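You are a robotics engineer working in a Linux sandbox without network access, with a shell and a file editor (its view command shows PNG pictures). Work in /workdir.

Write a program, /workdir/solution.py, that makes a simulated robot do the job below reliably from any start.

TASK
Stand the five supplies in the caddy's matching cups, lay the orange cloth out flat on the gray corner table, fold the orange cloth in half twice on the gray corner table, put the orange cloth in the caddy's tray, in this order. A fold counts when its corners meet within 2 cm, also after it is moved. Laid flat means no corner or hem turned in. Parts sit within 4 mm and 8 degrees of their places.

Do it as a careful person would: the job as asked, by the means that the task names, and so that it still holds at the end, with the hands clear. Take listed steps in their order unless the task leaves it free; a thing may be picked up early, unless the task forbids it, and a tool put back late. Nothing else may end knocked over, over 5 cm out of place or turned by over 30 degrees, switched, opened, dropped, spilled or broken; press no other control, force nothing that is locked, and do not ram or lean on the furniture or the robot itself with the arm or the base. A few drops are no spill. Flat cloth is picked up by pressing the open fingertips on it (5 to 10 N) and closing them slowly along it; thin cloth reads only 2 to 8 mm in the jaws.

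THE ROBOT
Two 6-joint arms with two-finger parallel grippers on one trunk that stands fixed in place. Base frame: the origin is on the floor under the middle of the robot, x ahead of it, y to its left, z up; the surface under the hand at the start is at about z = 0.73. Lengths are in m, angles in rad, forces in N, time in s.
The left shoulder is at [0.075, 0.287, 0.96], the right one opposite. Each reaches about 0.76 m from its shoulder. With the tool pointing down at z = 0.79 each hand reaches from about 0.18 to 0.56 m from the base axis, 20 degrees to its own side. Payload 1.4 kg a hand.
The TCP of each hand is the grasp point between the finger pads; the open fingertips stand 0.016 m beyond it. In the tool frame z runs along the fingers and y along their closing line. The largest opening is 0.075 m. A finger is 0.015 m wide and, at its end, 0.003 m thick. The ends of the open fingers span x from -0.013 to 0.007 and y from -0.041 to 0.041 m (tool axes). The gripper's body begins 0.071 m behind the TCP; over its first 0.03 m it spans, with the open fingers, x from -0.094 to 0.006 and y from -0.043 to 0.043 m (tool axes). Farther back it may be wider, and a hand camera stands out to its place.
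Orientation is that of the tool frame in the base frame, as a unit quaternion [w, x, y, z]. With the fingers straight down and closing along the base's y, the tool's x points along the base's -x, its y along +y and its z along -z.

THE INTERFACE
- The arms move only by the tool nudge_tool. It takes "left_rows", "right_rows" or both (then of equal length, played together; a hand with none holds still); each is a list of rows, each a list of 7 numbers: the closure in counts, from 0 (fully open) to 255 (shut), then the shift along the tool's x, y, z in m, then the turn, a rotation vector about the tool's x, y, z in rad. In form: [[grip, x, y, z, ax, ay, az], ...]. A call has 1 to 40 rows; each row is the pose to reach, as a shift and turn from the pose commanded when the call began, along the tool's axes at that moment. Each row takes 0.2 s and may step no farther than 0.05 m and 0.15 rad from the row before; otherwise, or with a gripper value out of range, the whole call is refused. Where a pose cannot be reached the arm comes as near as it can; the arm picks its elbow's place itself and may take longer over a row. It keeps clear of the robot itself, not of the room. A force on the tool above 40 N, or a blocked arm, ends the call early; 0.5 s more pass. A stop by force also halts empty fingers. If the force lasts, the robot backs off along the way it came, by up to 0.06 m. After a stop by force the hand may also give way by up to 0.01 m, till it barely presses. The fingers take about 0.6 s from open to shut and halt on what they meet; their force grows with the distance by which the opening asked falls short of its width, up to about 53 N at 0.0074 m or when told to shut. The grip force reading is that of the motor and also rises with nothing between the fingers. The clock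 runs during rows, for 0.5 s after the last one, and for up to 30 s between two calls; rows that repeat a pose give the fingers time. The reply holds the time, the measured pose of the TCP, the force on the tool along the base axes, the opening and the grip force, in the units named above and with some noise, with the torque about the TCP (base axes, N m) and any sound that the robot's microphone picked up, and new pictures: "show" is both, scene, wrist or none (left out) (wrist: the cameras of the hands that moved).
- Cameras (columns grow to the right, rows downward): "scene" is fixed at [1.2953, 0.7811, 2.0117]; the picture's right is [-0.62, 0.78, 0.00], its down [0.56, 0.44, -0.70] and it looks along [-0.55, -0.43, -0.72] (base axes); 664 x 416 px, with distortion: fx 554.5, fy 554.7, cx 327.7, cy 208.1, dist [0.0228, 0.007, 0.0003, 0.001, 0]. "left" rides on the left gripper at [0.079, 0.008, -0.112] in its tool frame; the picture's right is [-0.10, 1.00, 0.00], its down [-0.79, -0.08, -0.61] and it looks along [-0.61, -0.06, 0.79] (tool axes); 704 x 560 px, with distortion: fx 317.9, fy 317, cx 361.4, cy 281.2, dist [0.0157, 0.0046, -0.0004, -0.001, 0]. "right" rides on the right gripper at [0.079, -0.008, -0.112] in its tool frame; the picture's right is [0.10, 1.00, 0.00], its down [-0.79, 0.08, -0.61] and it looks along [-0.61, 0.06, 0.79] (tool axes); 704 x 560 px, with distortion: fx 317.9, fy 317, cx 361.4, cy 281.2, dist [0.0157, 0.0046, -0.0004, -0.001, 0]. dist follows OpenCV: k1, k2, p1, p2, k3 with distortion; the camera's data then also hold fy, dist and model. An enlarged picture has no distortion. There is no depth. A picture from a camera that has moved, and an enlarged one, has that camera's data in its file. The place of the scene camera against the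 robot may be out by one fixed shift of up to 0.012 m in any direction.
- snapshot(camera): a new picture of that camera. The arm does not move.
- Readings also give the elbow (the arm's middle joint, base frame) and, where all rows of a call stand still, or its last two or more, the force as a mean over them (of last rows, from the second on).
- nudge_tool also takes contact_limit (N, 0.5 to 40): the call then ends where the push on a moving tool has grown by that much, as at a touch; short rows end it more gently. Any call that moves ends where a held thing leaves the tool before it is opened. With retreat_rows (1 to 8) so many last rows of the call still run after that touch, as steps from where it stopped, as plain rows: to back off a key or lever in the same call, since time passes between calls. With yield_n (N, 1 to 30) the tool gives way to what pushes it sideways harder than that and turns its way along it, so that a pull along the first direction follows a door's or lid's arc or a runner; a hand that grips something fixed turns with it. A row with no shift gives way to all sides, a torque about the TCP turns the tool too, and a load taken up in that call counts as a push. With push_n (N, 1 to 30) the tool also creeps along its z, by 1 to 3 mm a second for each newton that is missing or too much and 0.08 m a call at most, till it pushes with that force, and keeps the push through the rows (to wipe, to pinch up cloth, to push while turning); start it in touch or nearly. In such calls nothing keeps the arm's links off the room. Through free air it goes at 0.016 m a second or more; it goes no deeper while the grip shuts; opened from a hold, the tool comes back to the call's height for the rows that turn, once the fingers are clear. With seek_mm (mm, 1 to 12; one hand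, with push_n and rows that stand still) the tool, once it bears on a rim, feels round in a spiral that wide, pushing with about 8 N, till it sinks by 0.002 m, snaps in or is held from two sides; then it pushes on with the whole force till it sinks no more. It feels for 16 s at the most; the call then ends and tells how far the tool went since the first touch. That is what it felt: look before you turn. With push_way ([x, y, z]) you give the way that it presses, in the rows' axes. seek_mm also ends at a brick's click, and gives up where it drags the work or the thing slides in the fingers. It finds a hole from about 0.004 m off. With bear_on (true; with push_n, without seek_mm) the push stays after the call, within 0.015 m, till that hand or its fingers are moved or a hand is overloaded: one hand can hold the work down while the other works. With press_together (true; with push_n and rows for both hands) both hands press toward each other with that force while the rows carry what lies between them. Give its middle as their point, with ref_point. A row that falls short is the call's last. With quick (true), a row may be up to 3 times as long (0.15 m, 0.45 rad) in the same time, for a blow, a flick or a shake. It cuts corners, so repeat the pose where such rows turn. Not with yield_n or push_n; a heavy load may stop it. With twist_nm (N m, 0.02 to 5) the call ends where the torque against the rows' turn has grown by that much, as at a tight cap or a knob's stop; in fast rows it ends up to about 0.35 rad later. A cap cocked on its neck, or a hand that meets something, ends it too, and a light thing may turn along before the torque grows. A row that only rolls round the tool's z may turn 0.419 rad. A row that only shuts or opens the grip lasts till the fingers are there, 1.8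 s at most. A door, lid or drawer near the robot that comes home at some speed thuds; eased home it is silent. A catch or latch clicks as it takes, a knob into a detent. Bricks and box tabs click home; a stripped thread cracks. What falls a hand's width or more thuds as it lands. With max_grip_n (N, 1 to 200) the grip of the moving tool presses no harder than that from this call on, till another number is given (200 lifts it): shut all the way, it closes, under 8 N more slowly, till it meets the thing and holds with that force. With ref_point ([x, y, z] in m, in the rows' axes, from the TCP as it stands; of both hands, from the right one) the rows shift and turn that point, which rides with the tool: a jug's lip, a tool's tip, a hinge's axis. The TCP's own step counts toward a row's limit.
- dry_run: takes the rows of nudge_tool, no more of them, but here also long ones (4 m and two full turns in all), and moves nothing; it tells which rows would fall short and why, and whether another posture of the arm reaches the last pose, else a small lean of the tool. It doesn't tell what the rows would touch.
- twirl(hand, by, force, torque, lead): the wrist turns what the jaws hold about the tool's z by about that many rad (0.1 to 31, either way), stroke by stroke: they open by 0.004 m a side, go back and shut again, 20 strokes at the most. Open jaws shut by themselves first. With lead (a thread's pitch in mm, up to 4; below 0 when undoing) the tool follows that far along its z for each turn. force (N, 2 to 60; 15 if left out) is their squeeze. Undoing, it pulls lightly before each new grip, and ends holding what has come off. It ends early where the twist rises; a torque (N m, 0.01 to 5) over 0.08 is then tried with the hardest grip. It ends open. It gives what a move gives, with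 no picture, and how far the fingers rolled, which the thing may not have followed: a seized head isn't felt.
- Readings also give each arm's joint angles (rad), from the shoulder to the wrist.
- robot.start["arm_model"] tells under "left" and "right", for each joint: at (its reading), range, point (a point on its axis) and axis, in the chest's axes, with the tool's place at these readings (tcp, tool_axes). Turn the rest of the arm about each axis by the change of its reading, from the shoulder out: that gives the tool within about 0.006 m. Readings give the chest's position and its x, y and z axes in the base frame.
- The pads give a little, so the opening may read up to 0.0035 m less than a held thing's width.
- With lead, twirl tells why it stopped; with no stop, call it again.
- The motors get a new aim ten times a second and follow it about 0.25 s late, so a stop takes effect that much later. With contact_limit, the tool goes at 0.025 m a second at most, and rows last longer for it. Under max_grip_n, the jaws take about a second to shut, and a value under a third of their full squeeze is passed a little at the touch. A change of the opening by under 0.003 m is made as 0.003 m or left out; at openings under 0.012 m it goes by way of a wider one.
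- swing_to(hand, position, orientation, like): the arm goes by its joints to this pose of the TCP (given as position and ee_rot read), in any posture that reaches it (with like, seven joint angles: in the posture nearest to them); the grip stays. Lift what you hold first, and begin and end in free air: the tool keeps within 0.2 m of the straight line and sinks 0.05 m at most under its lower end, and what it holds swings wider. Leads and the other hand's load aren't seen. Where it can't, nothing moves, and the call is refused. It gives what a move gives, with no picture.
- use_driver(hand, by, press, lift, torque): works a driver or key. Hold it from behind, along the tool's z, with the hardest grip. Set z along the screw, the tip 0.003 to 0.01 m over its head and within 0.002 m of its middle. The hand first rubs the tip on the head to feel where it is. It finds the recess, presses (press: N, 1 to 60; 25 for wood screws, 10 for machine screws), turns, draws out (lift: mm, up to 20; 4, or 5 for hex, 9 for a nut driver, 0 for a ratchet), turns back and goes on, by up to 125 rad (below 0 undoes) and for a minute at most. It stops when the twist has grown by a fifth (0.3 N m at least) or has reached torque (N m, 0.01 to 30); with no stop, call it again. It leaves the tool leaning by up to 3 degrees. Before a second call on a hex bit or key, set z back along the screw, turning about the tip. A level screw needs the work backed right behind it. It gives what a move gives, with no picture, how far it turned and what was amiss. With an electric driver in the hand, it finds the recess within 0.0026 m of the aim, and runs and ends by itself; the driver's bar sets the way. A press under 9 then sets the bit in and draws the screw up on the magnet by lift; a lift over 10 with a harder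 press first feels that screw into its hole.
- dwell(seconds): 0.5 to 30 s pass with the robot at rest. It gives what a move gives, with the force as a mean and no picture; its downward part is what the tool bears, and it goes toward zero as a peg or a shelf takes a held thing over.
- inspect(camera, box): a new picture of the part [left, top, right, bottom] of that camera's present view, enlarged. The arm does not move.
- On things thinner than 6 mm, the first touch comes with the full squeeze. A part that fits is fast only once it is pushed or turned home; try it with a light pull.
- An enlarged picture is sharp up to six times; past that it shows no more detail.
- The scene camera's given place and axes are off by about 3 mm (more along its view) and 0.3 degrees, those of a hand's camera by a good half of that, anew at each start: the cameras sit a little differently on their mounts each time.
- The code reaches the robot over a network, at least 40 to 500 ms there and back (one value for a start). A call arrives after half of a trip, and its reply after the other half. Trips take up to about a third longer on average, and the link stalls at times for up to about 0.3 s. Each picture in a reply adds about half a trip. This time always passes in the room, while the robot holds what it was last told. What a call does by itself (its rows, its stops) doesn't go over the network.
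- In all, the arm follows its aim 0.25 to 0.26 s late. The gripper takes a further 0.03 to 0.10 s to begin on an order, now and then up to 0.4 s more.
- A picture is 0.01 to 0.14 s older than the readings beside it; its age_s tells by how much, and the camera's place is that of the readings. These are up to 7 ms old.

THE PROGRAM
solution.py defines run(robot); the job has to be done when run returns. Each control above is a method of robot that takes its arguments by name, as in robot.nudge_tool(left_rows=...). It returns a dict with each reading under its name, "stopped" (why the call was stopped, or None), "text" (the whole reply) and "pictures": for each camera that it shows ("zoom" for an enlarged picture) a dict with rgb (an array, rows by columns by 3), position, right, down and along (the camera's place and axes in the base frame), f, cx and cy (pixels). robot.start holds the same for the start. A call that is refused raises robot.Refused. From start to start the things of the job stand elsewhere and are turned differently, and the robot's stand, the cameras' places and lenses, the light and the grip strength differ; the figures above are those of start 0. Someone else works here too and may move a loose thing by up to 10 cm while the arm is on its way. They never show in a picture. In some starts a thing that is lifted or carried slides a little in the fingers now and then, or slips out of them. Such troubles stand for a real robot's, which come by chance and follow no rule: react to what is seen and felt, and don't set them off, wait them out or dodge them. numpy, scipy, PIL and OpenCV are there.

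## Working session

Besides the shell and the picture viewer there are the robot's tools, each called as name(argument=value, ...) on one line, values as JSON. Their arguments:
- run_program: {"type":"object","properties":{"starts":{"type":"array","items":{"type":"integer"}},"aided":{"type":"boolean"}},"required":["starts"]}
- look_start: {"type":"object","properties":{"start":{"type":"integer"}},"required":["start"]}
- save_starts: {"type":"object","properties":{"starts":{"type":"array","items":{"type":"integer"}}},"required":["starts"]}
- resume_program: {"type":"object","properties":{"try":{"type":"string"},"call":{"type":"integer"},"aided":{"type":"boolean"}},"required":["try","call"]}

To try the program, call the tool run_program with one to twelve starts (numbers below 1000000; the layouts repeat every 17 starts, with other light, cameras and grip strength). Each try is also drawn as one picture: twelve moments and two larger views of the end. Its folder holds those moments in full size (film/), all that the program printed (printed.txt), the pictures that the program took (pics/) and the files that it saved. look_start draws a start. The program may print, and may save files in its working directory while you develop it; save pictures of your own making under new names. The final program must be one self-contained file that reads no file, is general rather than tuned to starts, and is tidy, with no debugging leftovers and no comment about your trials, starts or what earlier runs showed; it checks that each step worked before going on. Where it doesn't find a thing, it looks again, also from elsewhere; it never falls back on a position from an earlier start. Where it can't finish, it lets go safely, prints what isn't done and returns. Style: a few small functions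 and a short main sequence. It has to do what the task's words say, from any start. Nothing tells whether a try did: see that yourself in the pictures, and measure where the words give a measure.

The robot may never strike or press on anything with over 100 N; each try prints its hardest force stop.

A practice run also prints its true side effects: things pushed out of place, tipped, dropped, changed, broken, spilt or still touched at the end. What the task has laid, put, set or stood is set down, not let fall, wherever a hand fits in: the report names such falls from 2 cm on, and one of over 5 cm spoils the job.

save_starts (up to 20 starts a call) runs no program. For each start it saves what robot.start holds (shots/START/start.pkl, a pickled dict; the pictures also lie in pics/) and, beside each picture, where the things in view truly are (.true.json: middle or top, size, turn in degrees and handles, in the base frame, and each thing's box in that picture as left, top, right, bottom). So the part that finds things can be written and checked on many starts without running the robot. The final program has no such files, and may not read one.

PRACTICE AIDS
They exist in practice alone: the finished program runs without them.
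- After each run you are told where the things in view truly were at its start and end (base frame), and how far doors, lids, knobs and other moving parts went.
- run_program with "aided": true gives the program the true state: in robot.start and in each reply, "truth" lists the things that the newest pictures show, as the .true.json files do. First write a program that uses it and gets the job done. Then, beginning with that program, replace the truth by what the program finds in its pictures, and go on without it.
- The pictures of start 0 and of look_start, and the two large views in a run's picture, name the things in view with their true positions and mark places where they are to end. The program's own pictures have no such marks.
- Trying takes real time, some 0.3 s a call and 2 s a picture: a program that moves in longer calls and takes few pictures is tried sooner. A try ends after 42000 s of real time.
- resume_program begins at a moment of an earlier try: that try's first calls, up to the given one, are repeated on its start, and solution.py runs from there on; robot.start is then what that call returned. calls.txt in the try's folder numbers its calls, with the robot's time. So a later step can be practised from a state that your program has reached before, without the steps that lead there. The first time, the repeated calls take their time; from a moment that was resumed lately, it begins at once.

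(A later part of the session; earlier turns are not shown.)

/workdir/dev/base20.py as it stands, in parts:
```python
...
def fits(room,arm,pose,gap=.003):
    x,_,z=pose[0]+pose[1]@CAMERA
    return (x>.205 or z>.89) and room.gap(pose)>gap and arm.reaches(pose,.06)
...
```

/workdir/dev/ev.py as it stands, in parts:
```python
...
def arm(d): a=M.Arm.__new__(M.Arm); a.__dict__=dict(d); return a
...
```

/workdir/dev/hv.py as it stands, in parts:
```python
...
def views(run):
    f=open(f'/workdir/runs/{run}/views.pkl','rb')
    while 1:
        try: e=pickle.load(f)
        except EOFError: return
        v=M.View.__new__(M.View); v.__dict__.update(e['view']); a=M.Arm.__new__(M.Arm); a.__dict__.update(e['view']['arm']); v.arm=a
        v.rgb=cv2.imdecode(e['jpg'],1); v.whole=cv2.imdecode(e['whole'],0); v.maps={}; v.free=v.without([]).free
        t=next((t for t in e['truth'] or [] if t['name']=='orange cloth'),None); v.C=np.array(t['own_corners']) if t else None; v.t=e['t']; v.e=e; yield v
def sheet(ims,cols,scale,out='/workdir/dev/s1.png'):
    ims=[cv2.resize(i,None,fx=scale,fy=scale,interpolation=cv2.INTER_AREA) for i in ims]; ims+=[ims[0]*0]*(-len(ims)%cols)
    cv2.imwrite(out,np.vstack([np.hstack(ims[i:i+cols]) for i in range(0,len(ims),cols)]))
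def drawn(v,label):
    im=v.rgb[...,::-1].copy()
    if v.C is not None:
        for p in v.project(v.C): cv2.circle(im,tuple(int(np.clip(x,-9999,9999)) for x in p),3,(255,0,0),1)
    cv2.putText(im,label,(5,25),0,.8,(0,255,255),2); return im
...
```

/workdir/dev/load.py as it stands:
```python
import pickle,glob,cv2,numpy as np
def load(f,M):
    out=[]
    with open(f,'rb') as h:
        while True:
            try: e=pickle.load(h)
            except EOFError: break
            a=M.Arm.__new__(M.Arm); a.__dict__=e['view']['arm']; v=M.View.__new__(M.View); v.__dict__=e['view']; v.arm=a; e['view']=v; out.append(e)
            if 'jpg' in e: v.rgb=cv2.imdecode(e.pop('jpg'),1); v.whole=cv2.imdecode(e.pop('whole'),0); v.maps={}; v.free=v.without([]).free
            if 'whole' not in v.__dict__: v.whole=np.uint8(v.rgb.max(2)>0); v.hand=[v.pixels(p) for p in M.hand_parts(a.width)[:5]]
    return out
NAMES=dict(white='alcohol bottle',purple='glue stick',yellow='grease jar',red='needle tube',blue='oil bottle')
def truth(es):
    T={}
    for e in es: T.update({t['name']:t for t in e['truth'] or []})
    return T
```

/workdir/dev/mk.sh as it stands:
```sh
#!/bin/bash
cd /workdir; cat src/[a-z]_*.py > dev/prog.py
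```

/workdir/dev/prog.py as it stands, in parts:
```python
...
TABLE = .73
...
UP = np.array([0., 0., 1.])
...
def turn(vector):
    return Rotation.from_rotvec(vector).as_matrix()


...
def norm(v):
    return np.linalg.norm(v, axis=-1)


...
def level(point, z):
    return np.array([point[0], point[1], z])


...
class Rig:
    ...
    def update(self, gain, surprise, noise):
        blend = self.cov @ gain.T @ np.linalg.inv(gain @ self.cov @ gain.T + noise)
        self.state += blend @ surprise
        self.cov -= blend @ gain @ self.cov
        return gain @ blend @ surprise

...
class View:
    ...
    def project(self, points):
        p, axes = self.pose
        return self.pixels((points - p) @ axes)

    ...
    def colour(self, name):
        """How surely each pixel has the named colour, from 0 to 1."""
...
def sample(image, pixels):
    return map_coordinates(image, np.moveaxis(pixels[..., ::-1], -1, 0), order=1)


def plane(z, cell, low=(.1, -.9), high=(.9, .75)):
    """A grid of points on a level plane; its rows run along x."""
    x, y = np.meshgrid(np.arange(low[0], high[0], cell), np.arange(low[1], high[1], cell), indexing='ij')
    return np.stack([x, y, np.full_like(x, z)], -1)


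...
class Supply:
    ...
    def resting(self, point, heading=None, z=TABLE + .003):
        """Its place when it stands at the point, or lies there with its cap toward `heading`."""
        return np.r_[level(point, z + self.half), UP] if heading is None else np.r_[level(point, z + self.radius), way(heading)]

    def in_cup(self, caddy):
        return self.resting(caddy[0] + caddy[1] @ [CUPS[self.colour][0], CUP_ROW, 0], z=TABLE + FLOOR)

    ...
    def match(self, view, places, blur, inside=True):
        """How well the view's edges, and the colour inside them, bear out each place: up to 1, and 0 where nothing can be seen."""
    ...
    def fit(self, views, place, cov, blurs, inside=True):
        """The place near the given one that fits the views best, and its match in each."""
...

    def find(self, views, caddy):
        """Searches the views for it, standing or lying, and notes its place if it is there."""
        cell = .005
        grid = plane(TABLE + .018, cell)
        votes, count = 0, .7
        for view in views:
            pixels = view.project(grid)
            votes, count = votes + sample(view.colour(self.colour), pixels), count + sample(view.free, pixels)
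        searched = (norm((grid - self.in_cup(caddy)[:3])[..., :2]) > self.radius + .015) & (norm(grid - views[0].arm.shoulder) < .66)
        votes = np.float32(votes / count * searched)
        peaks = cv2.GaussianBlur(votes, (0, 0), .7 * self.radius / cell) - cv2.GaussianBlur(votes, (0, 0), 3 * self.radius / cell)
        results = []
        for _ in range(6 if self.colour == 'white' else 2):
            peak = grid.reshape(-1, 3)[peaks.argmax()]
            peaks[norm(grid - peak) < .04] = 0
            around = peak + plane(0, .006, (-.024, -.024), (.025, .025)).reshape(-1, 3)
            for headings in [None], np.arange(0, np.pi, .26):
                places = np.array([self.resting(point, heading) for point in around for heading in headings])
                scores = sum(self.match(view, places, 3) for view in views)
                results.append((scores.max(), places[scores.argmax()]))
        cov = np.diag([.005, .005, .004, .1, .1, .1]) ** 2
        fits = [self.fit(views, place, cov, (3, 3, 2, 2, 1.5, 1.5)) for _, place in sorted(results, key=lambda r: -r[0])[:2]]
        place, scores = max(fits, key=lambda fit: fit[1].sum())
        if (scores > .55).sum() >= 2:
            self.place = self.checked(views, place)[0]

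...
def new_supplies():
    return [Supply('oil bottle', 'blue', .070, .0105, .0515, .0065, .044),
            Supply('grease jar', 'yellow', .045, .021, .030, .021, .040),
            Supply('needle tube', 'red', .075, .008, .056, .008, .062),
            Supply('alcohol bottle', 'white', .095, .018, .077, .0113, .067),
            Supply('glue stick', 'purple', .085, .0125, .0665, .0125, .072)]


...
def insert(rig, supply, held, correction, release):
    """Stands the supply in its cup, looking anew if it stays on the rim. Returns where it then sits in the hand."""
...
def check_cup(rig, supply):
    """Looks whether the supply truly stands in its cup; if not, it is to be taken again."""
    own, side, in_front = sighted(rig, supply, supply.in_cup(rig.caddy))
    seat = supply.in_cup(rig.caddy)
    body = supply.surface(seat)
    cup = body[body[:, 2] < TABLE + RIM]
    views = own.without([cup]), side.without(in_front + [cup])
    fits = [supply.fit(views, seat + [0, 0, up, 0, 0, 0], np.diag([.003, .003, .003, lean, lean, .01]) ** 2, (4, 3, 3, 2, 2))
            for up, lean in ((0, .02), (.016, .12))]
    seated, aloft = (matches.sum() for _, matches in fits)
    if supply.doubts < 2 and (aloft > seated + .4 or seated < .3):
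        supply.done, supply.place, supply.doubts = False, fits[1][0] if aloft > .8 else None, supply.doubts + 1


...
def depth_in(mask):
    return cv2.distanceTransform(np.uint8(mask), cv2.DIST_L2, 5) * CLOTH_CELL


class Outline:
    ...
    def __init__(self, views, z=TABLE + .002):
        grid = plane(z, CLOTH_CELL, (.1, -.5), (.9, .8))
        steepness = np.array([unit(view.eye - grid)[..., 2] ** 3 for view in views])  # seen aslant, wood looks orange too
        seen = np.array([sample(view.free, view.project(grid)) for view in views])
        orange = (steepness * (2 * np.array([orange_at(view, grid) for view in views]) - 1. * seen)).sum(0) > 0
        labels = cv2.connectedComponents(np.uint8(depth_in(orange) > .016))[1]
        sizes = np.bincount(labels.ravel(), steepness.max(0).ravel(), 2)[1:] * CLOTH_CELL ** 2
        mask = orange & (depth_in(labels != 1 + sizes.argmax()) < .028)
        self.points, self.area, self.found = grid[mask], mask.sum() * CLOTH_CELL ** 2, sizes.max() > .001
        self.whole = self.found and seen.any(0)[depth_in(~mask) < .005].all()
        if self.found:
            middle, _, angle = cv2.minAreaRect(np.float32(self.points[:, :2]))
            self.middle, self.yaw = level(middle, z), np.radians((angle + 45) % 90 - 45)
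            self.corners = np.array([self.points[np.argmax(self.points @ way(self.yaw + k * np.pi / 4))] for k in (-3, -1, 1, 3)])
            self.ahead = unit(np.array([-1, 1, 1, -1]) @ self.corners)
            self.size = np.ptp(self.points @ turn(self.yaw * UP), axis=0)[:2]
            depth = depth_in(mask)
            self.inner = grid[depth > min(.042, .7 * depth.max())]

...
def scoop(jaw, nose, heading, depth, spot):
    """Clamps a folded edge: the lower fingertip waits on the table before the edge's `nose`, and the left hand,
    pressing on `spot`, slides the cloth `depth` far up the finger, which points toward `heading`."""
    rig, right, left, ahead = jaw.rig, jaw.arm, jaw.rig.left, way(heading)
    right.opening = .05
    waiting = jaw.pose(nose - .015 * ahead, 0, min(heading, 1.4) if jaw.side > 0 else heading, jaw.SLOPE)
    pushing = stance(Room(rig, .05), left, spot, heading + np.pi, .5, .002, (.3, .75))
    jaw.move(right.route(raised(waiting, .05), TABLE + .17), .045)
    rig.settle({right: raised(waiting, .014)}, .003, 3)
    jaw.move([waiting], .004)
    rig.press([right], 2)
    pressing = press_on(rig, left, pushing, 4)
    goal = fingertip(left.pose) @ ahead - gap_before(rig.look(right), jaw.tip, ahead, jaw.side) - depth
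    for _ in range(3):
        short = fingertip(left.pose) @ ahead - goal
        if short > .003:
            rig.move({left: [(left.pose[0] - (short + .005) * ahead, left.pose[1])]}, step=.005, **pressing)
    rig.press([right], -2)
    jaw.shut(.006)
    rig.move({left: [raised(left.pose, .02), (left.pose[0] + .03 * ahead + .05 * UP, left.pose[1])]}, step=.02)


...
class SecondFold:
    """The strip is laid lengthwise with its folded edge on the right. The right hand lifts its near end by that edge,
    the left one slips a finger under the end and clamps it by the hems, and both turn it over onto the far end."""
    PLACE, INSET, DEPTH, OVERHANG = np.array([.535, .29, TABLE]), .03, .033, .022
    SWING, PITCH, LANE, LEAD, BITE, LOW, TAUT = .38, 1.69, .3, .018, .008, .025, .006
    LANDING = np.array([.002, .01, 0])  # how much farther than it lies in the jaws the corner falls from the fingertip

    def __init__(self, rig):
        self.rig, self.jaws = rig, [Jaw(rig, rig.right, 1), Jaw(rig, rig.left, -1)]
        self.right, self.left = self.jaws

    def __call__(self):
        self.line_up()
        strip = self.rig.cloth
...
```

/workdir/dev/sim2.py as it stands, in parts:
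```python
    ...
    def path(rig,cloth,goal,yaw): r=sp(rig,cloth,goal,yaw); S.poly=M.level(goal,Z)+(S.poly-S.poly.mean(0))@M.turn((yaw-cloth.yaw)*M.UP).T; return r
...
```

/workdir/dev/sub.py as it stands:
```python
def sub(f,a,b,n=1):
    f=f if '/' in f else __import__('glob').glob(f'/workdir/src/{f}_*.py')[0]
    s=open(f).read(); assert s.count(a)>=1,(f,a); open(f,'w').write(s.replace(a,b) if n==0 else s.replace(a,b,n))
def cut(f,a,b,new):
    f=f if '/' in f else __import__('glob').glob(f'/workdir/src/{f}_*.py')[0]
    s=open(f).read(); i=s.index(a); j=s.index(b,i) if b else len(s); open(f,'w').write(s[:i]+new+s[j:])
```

```bash
cd /workdir && grep "check_cup.*False" runs/040_start*/log.txt | cut -c1-200; grep -c "" runs/040_start427/trace.txt; awk '$2>452 && $2<461' runs/040_start427/trace.txt | cut -c1-330; cat > dev/z2.py <<'E'
import sys; sys.path.insert(0,'/workdir/dev')
from hv import *
np.set_printoptions(precision=3,suppress=True)
V=[v for v in views('040_start427') if v.arm.side=='right' and 60<v.t<181]
T={}
for v in V: T.update({t['name']:t for t in v.e['truth'] or []})
t=T['alcohol bottle']; print(t)
s=[s for s in M.new_supplies() if s.colour=='white'][0]
ims=[]
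for v in V:
    p=v.project(np.array(t['centre']))
    if 0<p[0]<704 and 0<p[1]<560:
        place,m=s.fit([v],s.resting(t['centre']),np.diag([.005,.005,.004,.02,.02,.02])**2,(3,3,2,2))
        print(v.t,p,m,place[:3]-t['centre'])
        im=drawn(v,'%.0f'%v.t); cv2.circle(im,tuple(int(x) for x in p),30,(0,0,255),1); ims.append(im)
sheet(ims,4,.6)
E
python dev/z2.py
```

```text
runs/040_start496/log.txt:126 check_cup ('yellow',False,[[0.46,0.69],[1.3,0.64]],([1,0,0],0))
422
130 453.1 {'right_rows': 2} | r [ 0.461 -0.214  0.774] q[0.24 0.76 1.62 0.61 1.79 0.5 ] w0.0425 F[-2.2, 0.2, 6.8] 
131 454.2 {'right_rows': 1} | r [ 0.461 -0.213  0.774] q[0.24 0.75 1.62 0.61 1.79 0.5 ] w0.0425 F[0.4, 0.2, 2.1] 
132 455.9 {'right_rows': 3} | r [ 0.461 -0.213  0.774] q[0.24 0.75 1.62 0.61 1.79 0.5 ] w0.0576 F[0.8, -0.2, 1.0] 
133 457.2 {'right_rows': 6} | r [ 0.453 -0.215  0.784] q[0.24 0.74 1.61 0.67 1.79 0.5 ] w0.0576 F[0.5, 0.6, -2.0] ['right hand out of reach, approached as far as the arm can: row 2 (row 2: the arm would meet the other arm; short by 0.007 m and 0.0 rad)']
134 458.3 {'show': 'wrist', 'left_rows': 1} | l [ 0.3   -0.098  0.995] q[1.07 0.43 1.28 0.89 1.75 0.39] w0.0 F[0.0, 1.4, -1.1] 
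135 459.6 {'show': 'wrist', 'right_rows': 1} | r [ 0.453 -0.215  0.785] q[0.24 0.73 1.61 0.67 1.79 0.5 ] w0.0576 F[-0.5, 0.4, -1.4] 
{'name': 'alcohol bottle', 'centre': [0.32, -0.617, 0.783], 'size': [0.036, 0.036, 0.095], 'yaw': 25.0, 'tilt': 0, 'foot_top_z': [0.736, 0.831]}
74.8 [381.605 228.75 ] [0.624] [-0.002 -0.004  0.003]
81.0 [279.737 174.904] [0.787] [-0.003 -0.001  0.005]
95.9 [142.943 271.132] [0.56] [ 0.002 -0.     0.003]
122.3 [ 54.032 196.521] [0.416] [ 0.001 -0.001  0.001]
173.5 [353.957  87.924] [0.772] [-0.005 -0.004  0.003]
179.8 [430.813 182.933] [0.694] [-0.005 -0.002  0.005]
```

View /workdir/dev/s1.png

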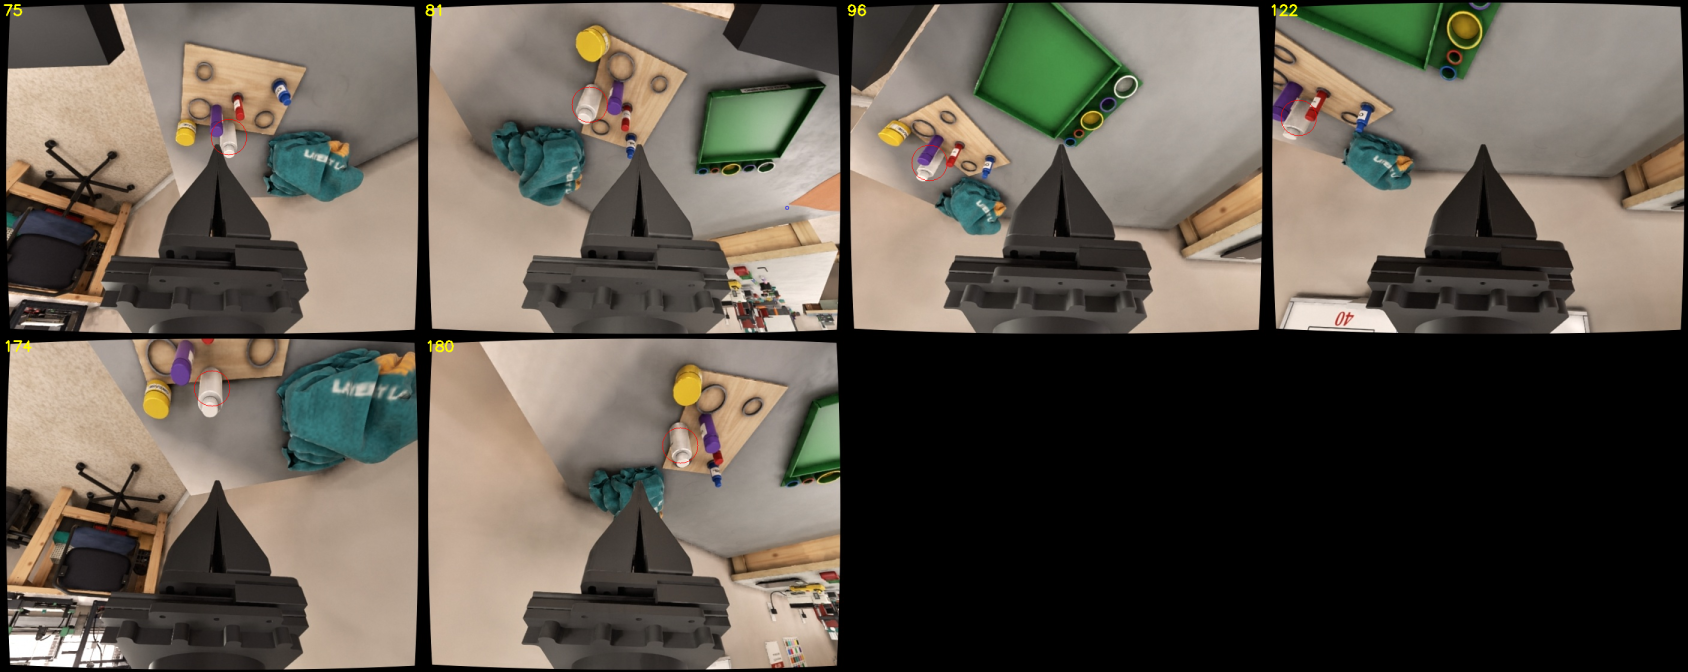

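```bash
cd /workdir && cat > dev/z2.py <<'E'
import sys; sys.path.insert(0,'/workdir/dev')
from hv import *
from prog import *
np.set_printoptions(precision=3,suppress=True)
V=[v for v in views('040_start427') if v.arm.side=='right' and 60<v.t<181]
print([v.t for v in V])
T={}
for v in V: T.update({t['name']:t for t in v.e['truth'] or []})
t=T['alcohol bottle']; print(t)
self=[s for s in M.new_supplies() if s.colour=='white'][0]
st=V[-1].e['state']; caddy=level(st,TABLE),turn(st[2]*UP)
ims=[]
for vs in V[:2],V[-6:]:
    cell=.005; grid = plane(TABLE + .018, cell)
    votes, count = 0, .7
    for view in vs:
        pixels = view.project(grid)
        votes, count = votes + sample(view.colour(self.colour), pixels), count + sample(view.free, pixels)
    searched = (norm((grid - self.in_cup(caddy)[:3])[..., :2]) > self.radius + .015) & (norm(grid - vs[0].arm.shoulder) < .66)
    votes = np.float32(votes / count * searched)
    peaks = cv2.GaussianBlur(votes, (0, 0), .7 * self.radius / cell) - cv2.GaussianBlur(votes, (0, 0), 3 * self.radius / cell)
    ims.append(cv2.cvtColor(np.uint8(255*votes),cv2.COLOR_GRAY2BGR))
    for _ in range(10):
        peak = grid.reshape(-1, 3)[peaks.argmax()]; pv=peaks.max()
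        peaks[norm(grid - peak) < .04] = 0
        around = peak + plane(0, .006, (-.024, -.024), (.025, .025)).reshape(-1, 3); o=[]
        for headings in [None], np.arange(0, np.pi, .26):
            places = np.array([self.resting(point, heading) for point in around for heading in headings])
            scores = sum(self.match(view, places, 3) for view in vs); o+=[round(float(scores.max()),2),places[scores.argmax()][:2]]
        print(peak,round(float(pv),2),o)
    self.place=None; self.find(vs,caddy); print(self.place)
sheet(ims,2,2)
E
python dev/z2.py
```

```text
[65.0, 74.8, 81.0, 95.9, 102.1, 122.3, 128.9, 146.0, 152.5, 173.5, 179.8]
{'name': 'alcohol bottle', 'centre': [0.32, -0.617, 0.783], 'size': [0.036, 0.036, 0.095], 'yaw': 25.0, 'tilt': 0, 'foot_top_z': [0.736, 0.831]}
[ 0.325 -0.655  0.748] 0.34 [0.83, array([ 0.319, -0.631]), 0.73, array([ 0.319, -0.679])]
[ 0.175 -0.8    0.748] 0.3 [0.27, array([ 0.193, -0.776]), 0.45, array([ 0.187, -0.824])]
[0.565 0.05  0.748] 0.25 [0.39, array([0.577, 0.074]), 0.55, array([0.541, 0.038])]
[ 0.33  -0.695  0.748] 0.24 [0.3, array([ 0.312, -0.671]), 0.73, array([ 0.318, -0.683])]
[ 0.37  -0.1    0.748] 0.23 [0.44, array([ 0.394, -0.094]), 0.55, array([ 0.394, -0.094])]
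[0.37  0.055 0.748] 0.22 [0.08, array([0.346, 0.037]), 0.55, array([0.388, 0.037])]
[0.585 0.015 0.748] 0.21 [0.36, array([ 0.561, -0.003]), 0.53, array([0.567, 0.015])]
[0.525 0.05  0.748] 0.21 [0.39, array([0.537, 0.026]), 0.64, array([0.507, 0.032])]
[ 0.3   -0.12   0.748] 0.2 [0.39, array([ 0.324, -0.102]), 0.57, array([ 0.324, -0.12 ])]
[ 0.615 -0.035  0.748] 0.2 [0.29, array([ 0.591, -0.017]), 0.41, array([ 0.633, -0.011])]
None
[ 0.185 -0.9    0.748] 0.29 [-0.04, array([ 0.191, -0.876]), 0.84, array([ 0.209, -0.9  ])]
[0.3   0.265 0.748] 0.23 [0.5, array([0.276, 0.289]), 0.98, array([0.306, 0.289])]
[0.555 0.06  0.748] 0.22 [0.39, array([0.579, 0.036]), 0.49, array([0.543, 0.042])]
[ 0.18  -0.86   0.748] 0.21 [0.36, array([ 0.168, -0.86 ]), 0.76, array([ 0.18 , -0.866])]
[0.58  0.025 0.748] 0.2 [0.42, array([0.592, 0.043]), 0.49, array([0.556, 0.019])]
[ 0.18  -0.82   0.748] 0.19 [0.28, array([ 0.204, -0.82 ]), 0.57, array([ 0.18 , -0.844])]
[0.3   0.225 0.748] 0.17 [0.22, array([0.306, 0.237]), 0.75, array([0.306, 0.249])]
[0.21  0.295 0.748] 0.17 [0.64, array([0.192, 0.271]), 0.54, array([0.21 , 0.271])]
[0.17  0.3   0.748] 0.15 [0.67, array([0.188, 0.324]), 0.62, array([0.152, 0.324])]
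[0.515 0.055 0.748] 0.15 [-0.08, array([0.533, 0.031]), 0.49, array([0.509, 0.037])]
None
```

```bash
cd /workdir && cat dev/y15.py dev/ds.py dev/sub.py; ls -la dev/*.pkl; ls runs | wc -l; du -sh runs; df -h /workdir | tail -1
```

```text
from ev import *
fit=M.Supply.fit; LOG=[]
def f(self,*a,**k): r=fit(self,*a,**k); LOG.append(r); return r
M.Supply.fit=f
for c in cases('survey',''):
    rig=rig_of(c['es'][-1]); vs=[view(e) for e in c['es'][:6]]; row=[]
    for col in c['want']:
        if col[0] not in sys.argv[1] or col!='white' and c['t']>600: continue
        s=sup(rig,col); P=true_place(c,s,rig)
        for n in range(2,len(vs)+1,2):
            LOG.clear(); s.place=None; s.find(vs[:n],rig.caddy); p,m=max(LOG[:2],key=lambda f:f[1].sum()); e=mm(M.norm(p[:3]-P[:3])); top=np.sort(m)[::-1][:2]
            row.append(f"{col[0]}{n}:"+('ok' if e<15 else f'BAD{e}{mm(p[:2])}')+'(%d,%d)'%tuple(top*100))
            if e<15 and top[1]>.6: break
    if row: print(c['run'][9:],int(c['t']),*row,end=' | ',flush=True)
"""builds dev/ds.pkl: survey, take and regard cases with truth"""
import sys; sys.path.insert(0,'/workdir/dev')
import prog as M, numpy as np, re, pickle, glob, cv2, ast
from load import NAMES
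def raw(f):
    out=[]
    with open(f,'rb') as h:
        while True:
            try: out.append(pickle.load(h))
            except EOFError: return out
cases=[]
for d in sorted(sum([glob.glob(p) for p in sys.argv[2:]],[])):
    try: es=raw(d+'/views.pkl'); L=open(d+'/log.txt').read().split('\n')
    except Exception as e: L=[]
    es=[e for e in es if e['tag']=='look' and 'jpg' in e and 'arms' in e]
    if not es: continue
    T={}
    for e in es: T.update({t['name']:t for t in e['truth'] or []}); e['T']=dict(T)
    before=lambda t:max(j for j,e in enumerate(es) if e['t']<=t+.6); last=0; held=None
    for l in L:
        w=l.split()
        if len(w)<3: continue
        t=float(w[0])
        if w[1]=='survey':
            i=before(t); j=i
            while j>0 and es[j-1]['t']>last+.6 and es[j-1]['view']['arm']['side']=='right' and i-j<11: j-=1
            if last==0: j=[k for k,e in enumerate(es) if e['view']['arm']['side']=='right'][4]
            cases.append(dict(kind='survey',run=d[5:],t=t,es=es[j:i+1],T=es[i]['T'],want=re.findall(r"'(\w+)'",l)))
        if w[1]=='take':
            i=before(t); c=re.findall(r"'(\w+)'",l)[0]; m=re.search(r'\[.*\]',l); held=m and ast.literal_eval(m.group())
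            cases.append(dict(kind='take',run=d[5:],t=t,es=[es[i]],T=es[i]['T'],colour=c,ok=bool(m)))
        if w[1]=='regard':
            i=before(t); cases.append(dict(kind='regard',run=d[5:],t=t,es=es[i-1:i+1],T=es[i]['T'],colour=w[2],held=held,angle=float(w[4])))
        last=t
pickle.dump(cases,open(sys.argv[1],'wb'))
import collections; print(collections.Counter(c['kind'] for c in cases),collections.Counter(c['run'] for c in cases))
def sub(f,a,b,n=1):
    f=f if '/' in f else __import__('glob').glob(f'/workdir/src/{f}_*.py')[0]
    s=open(f).read(); assert s.count(a)>=1,(f,a); open(f,'w').write(s.replace(a,b) if n==0 else s.replace(a,b,n))
def cut(f,a,b,new):
    f=f if '/' in f else __import__('glob').glob(f'/workdir/src/{f}_*.py')[0]
    s=open(f).read(); i=s.index(a); j=s.index(b,i) if b else len(s); open(f,'w').write(s[:i]+new+s[j:])
-rw-r--r-- 1 agent agent  1649308 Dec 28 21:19 dev/cal.pkl
-rw-r--r-- 1 agent agent 39580620 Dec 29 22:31 dev/cups.pkl
-rw-r--r-- 1 agent agent 54251919 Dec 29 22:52 dev/ds.pkl
-rw-r--r-- 1 agent agent 21713010 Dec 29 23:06 dev/ds_reg.pkl
-rw-r--r-- 1 agent agent   637585 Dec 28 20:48 dev/fit3.pkl
-rw-r--r-- 1 agent agent     2305 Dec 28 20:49 dev/free3.pkl
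284
9.2G	runs
/dev/vda        252G   11G   71G  14% /
```

```bash
cd /workdir && rm -rf dev/old/src040 && cp -r src dev/old/src040 && cat dev/ev.py | head -40 && python dev/ds.py dev/ds.pkl 'runs/03[89]_start*' 'runs/040_start*' && cat > /tmp/e1.py <<'E'
import sys; sys.path.insert(0,'/workdir/dev')
from sub import *
cut('b','    def find(self, views, caddy):','        cov = np.diag([.005, .005, .004, .1, .1, .1]) ** 2','''    def hot_spots(self, views, caddy, heights):
        """The spots of the table over which, at these heights, the views show most of its colour."""
        cell, votes, count = .005, 0, .7 * len(heights)
        grid = plane(TABLE, cell)
        for view, height in itertools.product(views, heights):
            pixels = view.project(grid + height * UP)
            votes, count = votes + sample(view.colour(self.colour), pixels), count + sample(view.free, pixels)
        searched = (norm((grid - self.in_cup(caddy)[:3])[..., :2]) > self.radius + .015) & (norm(grid - views[0].arm.shoulder) < .67)
        votes = np.float32(votes / count * searched)
        peaks = cv2.GaussianBlur(votes, (0, 0), .7 * self.radius / cell) - cv2.GaussianBlur(votes, (0, 0), 3 * self.radius / cell)
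        for _ in range(6 if self.colour == 'white' else 2):
            peak = grid.reshape(-1, 3)[peaks.argmax()]
            peaks[norm(grid - peak) < .04] = 0
            yield peak

    def find(self, views, caddy):
        """Searches the views for it, standing or lying, and notes its place if it is there."""
        results = []
        for headings, heights in ([None], self.half * np.array([.3, 1, 1.7])), (np.arange(0, np.pi, .26), [self.radius + .003]):
            for spot in self.hot_spots(views, caddy, heights):
                around = spot + plane(0, .006, (-.024, -.024), (.025, .025)).reshape(-1, 3)
                places = np.array([self.resting(point, heading) for point in around for heading in headings])
                scores = sum(self.match(view, places, 3) for view in views)
                results.append((scores.max(), places[scores.argmax()]))
''')
sub('e',"""        labels = cv2.connectedComponents""","""        orange = depth_in(depth_in(~orange) < .009) > .009  # closes the holes that sheen leaves
        labels = cv2.connectedComponents""")
sub('f',"nose - .015 * ahead","nose - .019 * ahead")
sub('g',"np.array([.002, .01, 0])","np.array([.004, .008, 0])")
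sub('d',"""    seated, aloft = (matches.sum() for _, matches in fits)
    if supply.doubts < 2 and (aloft > seated + .4 or seated < .3):
        supply.done, supply.place, supply.doubts = False, fits[1][0] if aloft > .8 else None, supply.doubts + 1""",
"""    (seated, aloft), place = (matches.sum() for _, matches in fits), fits[1][0]
    if supply.doubts < 2 and (aloft > seated + .4 and place[2] > seat[2] + .005 or max(seated, aloft) < .3):
        supply.done, supply.place, supply.doubts = False, place if aloft > .8 else None, supply.doubts + 1""")
E
python /tmp/e1.py; sh dev/mk.sh; cd dev; (time python y15.py w) 2>&1 | tail -20
```

```text
"""python dev/ev.py kinds colours [run filter]"""
import sys; sys.path.insert(0,'/workdir/dev')
import prog as M, numpy as np, pickle, cv2, time, copy
from load import NAMES
np.set_printoptions(suppress=True,precision=2,linewidth=200)
mm=lambda v:np.round(np.array(v)*1e3).astype(int).tolist()
def arm(d): a=M.Arm.__new__(M.Arm); a.__dict__=dict(d); return a
def view(e,a=None):
    v=M.View.__new__(M.View); v.__dict__=dict(e['view']); v.arm=a or arm(e['view']['arm'])
    v.rgb=cv2.imdecode(e['jpg'],1); v.whole=cv2.imdecode(e['whole'],0); v.maps={}; v.free=v.without([]).free; return v
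def rig_of(e):
    r=M.Rig.__new__(M.Rig); r.state=e['state'].copy(); r.cov=e['cov'].copy(); r.slots=dict(left=slice(3,15),right=slice(15,27)); r.supplies=M.new_supplies(); r.soft=np.zeros((0,3))
    r.left,r.right=r.arms=[arm(a) for a in e['arms']]
    for a in r.arms: a.errors=r.state[r.slots[a.side]]
    for s,d in zip(r.supplies,e['done']): s.done=bool(d)
    return r
def true_place(c,s,rig):
    """in the filter's frame, by the caddy"""
    t=c['T'][s.name]; k=c['T']['green caddy']; p=np.array(t['centre'])+M.level(rig.state[:2]-k['centre'][:2],0)
    return np.r_[p,M.way(np.radians(t['yaw']+90)) if t['tilt']>60 else M.UP]
def sup(rig,colour): return next(s for s in rig.supplies if s.colour==colour)
def cases(kind,colours='',run=''):
    return [c for c in pickle.load(open('/workdir/dev/ds.pkl','rb')) if c['kind']==kind and run in c['run'] and c.get('colour',colours or 'x')[0] in (colours or 'wpyrbx')]
def held_of(c): a=np.radians(c['angle']); return np.r_[np.array(c['held'])*1e-3,-np.sin(a),0,-np.cos(a)]
def draw(v,s,place,r=85,label=''):
    k=300/(2*r); c=np.clip(v.project(place[None,:3])[0].astype(int),0,[703,559]); im=cv2.resize(cv2.copyMakeBorder(v.rgb,200,200,200,200,0)[c[1]+200-r:c[1]+200+r,c[0]+200-r:c[0]+200+r],(300,300),interpolation=cv2.INTER_CUBIC)
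    for p in v.project(s.outline(place[None],v.eye)).reshape(-1,2): cv2.circle(im,tuple(((p-c+r+.5)*k-.5).round().astype(int)),1,(255,0,255),-1)
    cv2.putText(im,label,(3,14),0,.5,(255,255,0)); return im
def sheet(tiles,n):
    while len(tiles)%n: tiles.append(tiles[0]*0)
    cv2.imwrite('/workdir/dev/s1.png',np.vstack([np.hstack(tiles[i:i+n]) for i in range(0,len(tiles),n)])[...,::-1])
def takes(colours,run=''):
    rng=np.random.default_rng(0); out={}
    for c in cases('take',colours,run):
        rig=rig_of(c['es'][0]); s=sup(rig,c['colour']); v=view(c['es'][0],rig.right); P=true_place(c,s,rig)
        if M.norm(v.eye-P[:3])>.3 or M.norm((v.pose[0]-P[:3])[:2])>.12 or not M.sample(v.free,v.project(P[None,:3]))[0] or 15<c['T'][s.name]['tilt']<60: continue
        p,m=s.checked([v],P+np.r_[rng.normal(0,.003,2),0,0,0,0]); away=P+np.r_[.06*M.way(rng.uniform(0,6.3)),0,0,0]; _,m0=s.checked([v],away)
        e=p[:3]-P[:3]; out.setdefault(s.colour,[]).append((round(m[0],2),round(m0[0],2),mm(M.norm(e)),int(np.degrees(np.arccos(np.clip(p[3:]@P[3:],-1,1)))),c['run'][3:]+':%d'%c['t']))
    for k,o in out.items(): print(k,len(o),'low',[(float(x[0]),x[4]) for x in sorted(o)[:4]],'neg',sorted(float(x[1]) for x in o)[-4:],'err',[x[2:] for x in o if x[2]>7 or x[3]>10])
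def regards(colours,run=''):
Counter({'take': 191, 'regard': 153, 'survey': 51}) Counter({'039_start298': 41, '039_start224': 37, '039_start331': 33, '040_start553': 22, '040_start496': 21, '040_start514': 18, '040_start453': 16, '039_start306': 15, '039_start407': 15, '040_start471': 15, '039_start261': 14, '039_start350': 14, '039_start370': 14, '040_start430': 14, '040_start491': 14, '040_start571': 14, '040_start427': 13, '039_start388': 12, '039_start279': 11, '040_start409': 11, '040_start534': 11, '040_start594': 11, '039_start242': 9})
224 84 w2:ok(89,66) | 242 74 w2:ok(68,62) | 261 72 w2:ok(94,57) w4:ok(95,95) | 279 72 w2:ok(93,69) | 298 71 w2:ok(82,54) w4:ok(58,57) | 298 584 w2:BAD192[526, 149](44,21) w4:BAD162[506, 127](51,30) w6:BAD158[521, 113](59,56) | 298 715 w2:BAD268[368, 250](47,-10) w4:BAD73[487, -37](33,33) w6:BAD167[559, 93](57,50) | 298 785 w2:BAD54[469, -27](51,12) w4:BAD54[470, -29](47,12) w6:BAD180[555, 115](57,50) | 298 849 w2:BAD49[464, -21](50,3) w4:BAD49[465, -20](52,10) w6:BAD182[566, 107](57,50) | 298 911 w2:BAD46[453, -17](42,8) w4:BAD68[382, 26](28,28) w6:BAD172[562, 97](54,51) | 298 974 w2:BAD45[464, -27](51,14) w4:BAD54[470, -29](44,15) w6:BAD186[568, 111](58,51) | 298 1039 w2:BAD48[464, -20](46,6) w4:BAD47[460, -19](46,16) w6:BAD178[556, 111](57,51) | 298 1101 w2:BAD278[385, 259](37,12) w4:BAD70[493, -25](38,24) w6:BAD179[558, 112](55,52) | 298 1277 w2:BAD209[559, 136](42,12) | 306 73 w2:ok(72,69) | 331 80 w2:ok(89,58) w4:ok(94,90) | 331 148 w2:ok(95,21) | 350 78 w2:ok(70,63) | 370 70 w2:ok(77,74) | 388 79 w2:ok(98,71) | 407 83 w2:ok(87,57) w4:ok(81,69) | 407 384 w2:ok(87,62) | 407 434 w2:ok(85,63) | 409 59 w2:ok(90,65) | 427 180 w2:BAD20[315, -637](69,0) w4:ok(82,62) | 427 394 w2:BAD15[316, -632](70,-4) w4:ok(86,59) w6:ok(86,59) | 427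 478 w2:ok(75,55) | 430 69 w2:ok(79,73) | 453 86 w2:ok(95,64) | 471 80 w2:ok(92,51) w4:ok(100,84) | 491 77 w2:ok(92,80) | 496 72 w2:ok(86,69) | 514 73 w2:ok(66,41) w4:ok(63,60) | 534 78 w2:ok(91,52) w4:ok(92,78) | 553 70 w2:ok(80,57) w4:ok(80,79) | 553 124 w2:ok(79,64) | 553 495 w2:ok(81,0) w4:ok(83,79) | 571 81 w2:ok(65,63) | 594 85 w2:ok(91,83) | 
real	2m15.594s
user	2m15.597s
sys	0m0.514s
```

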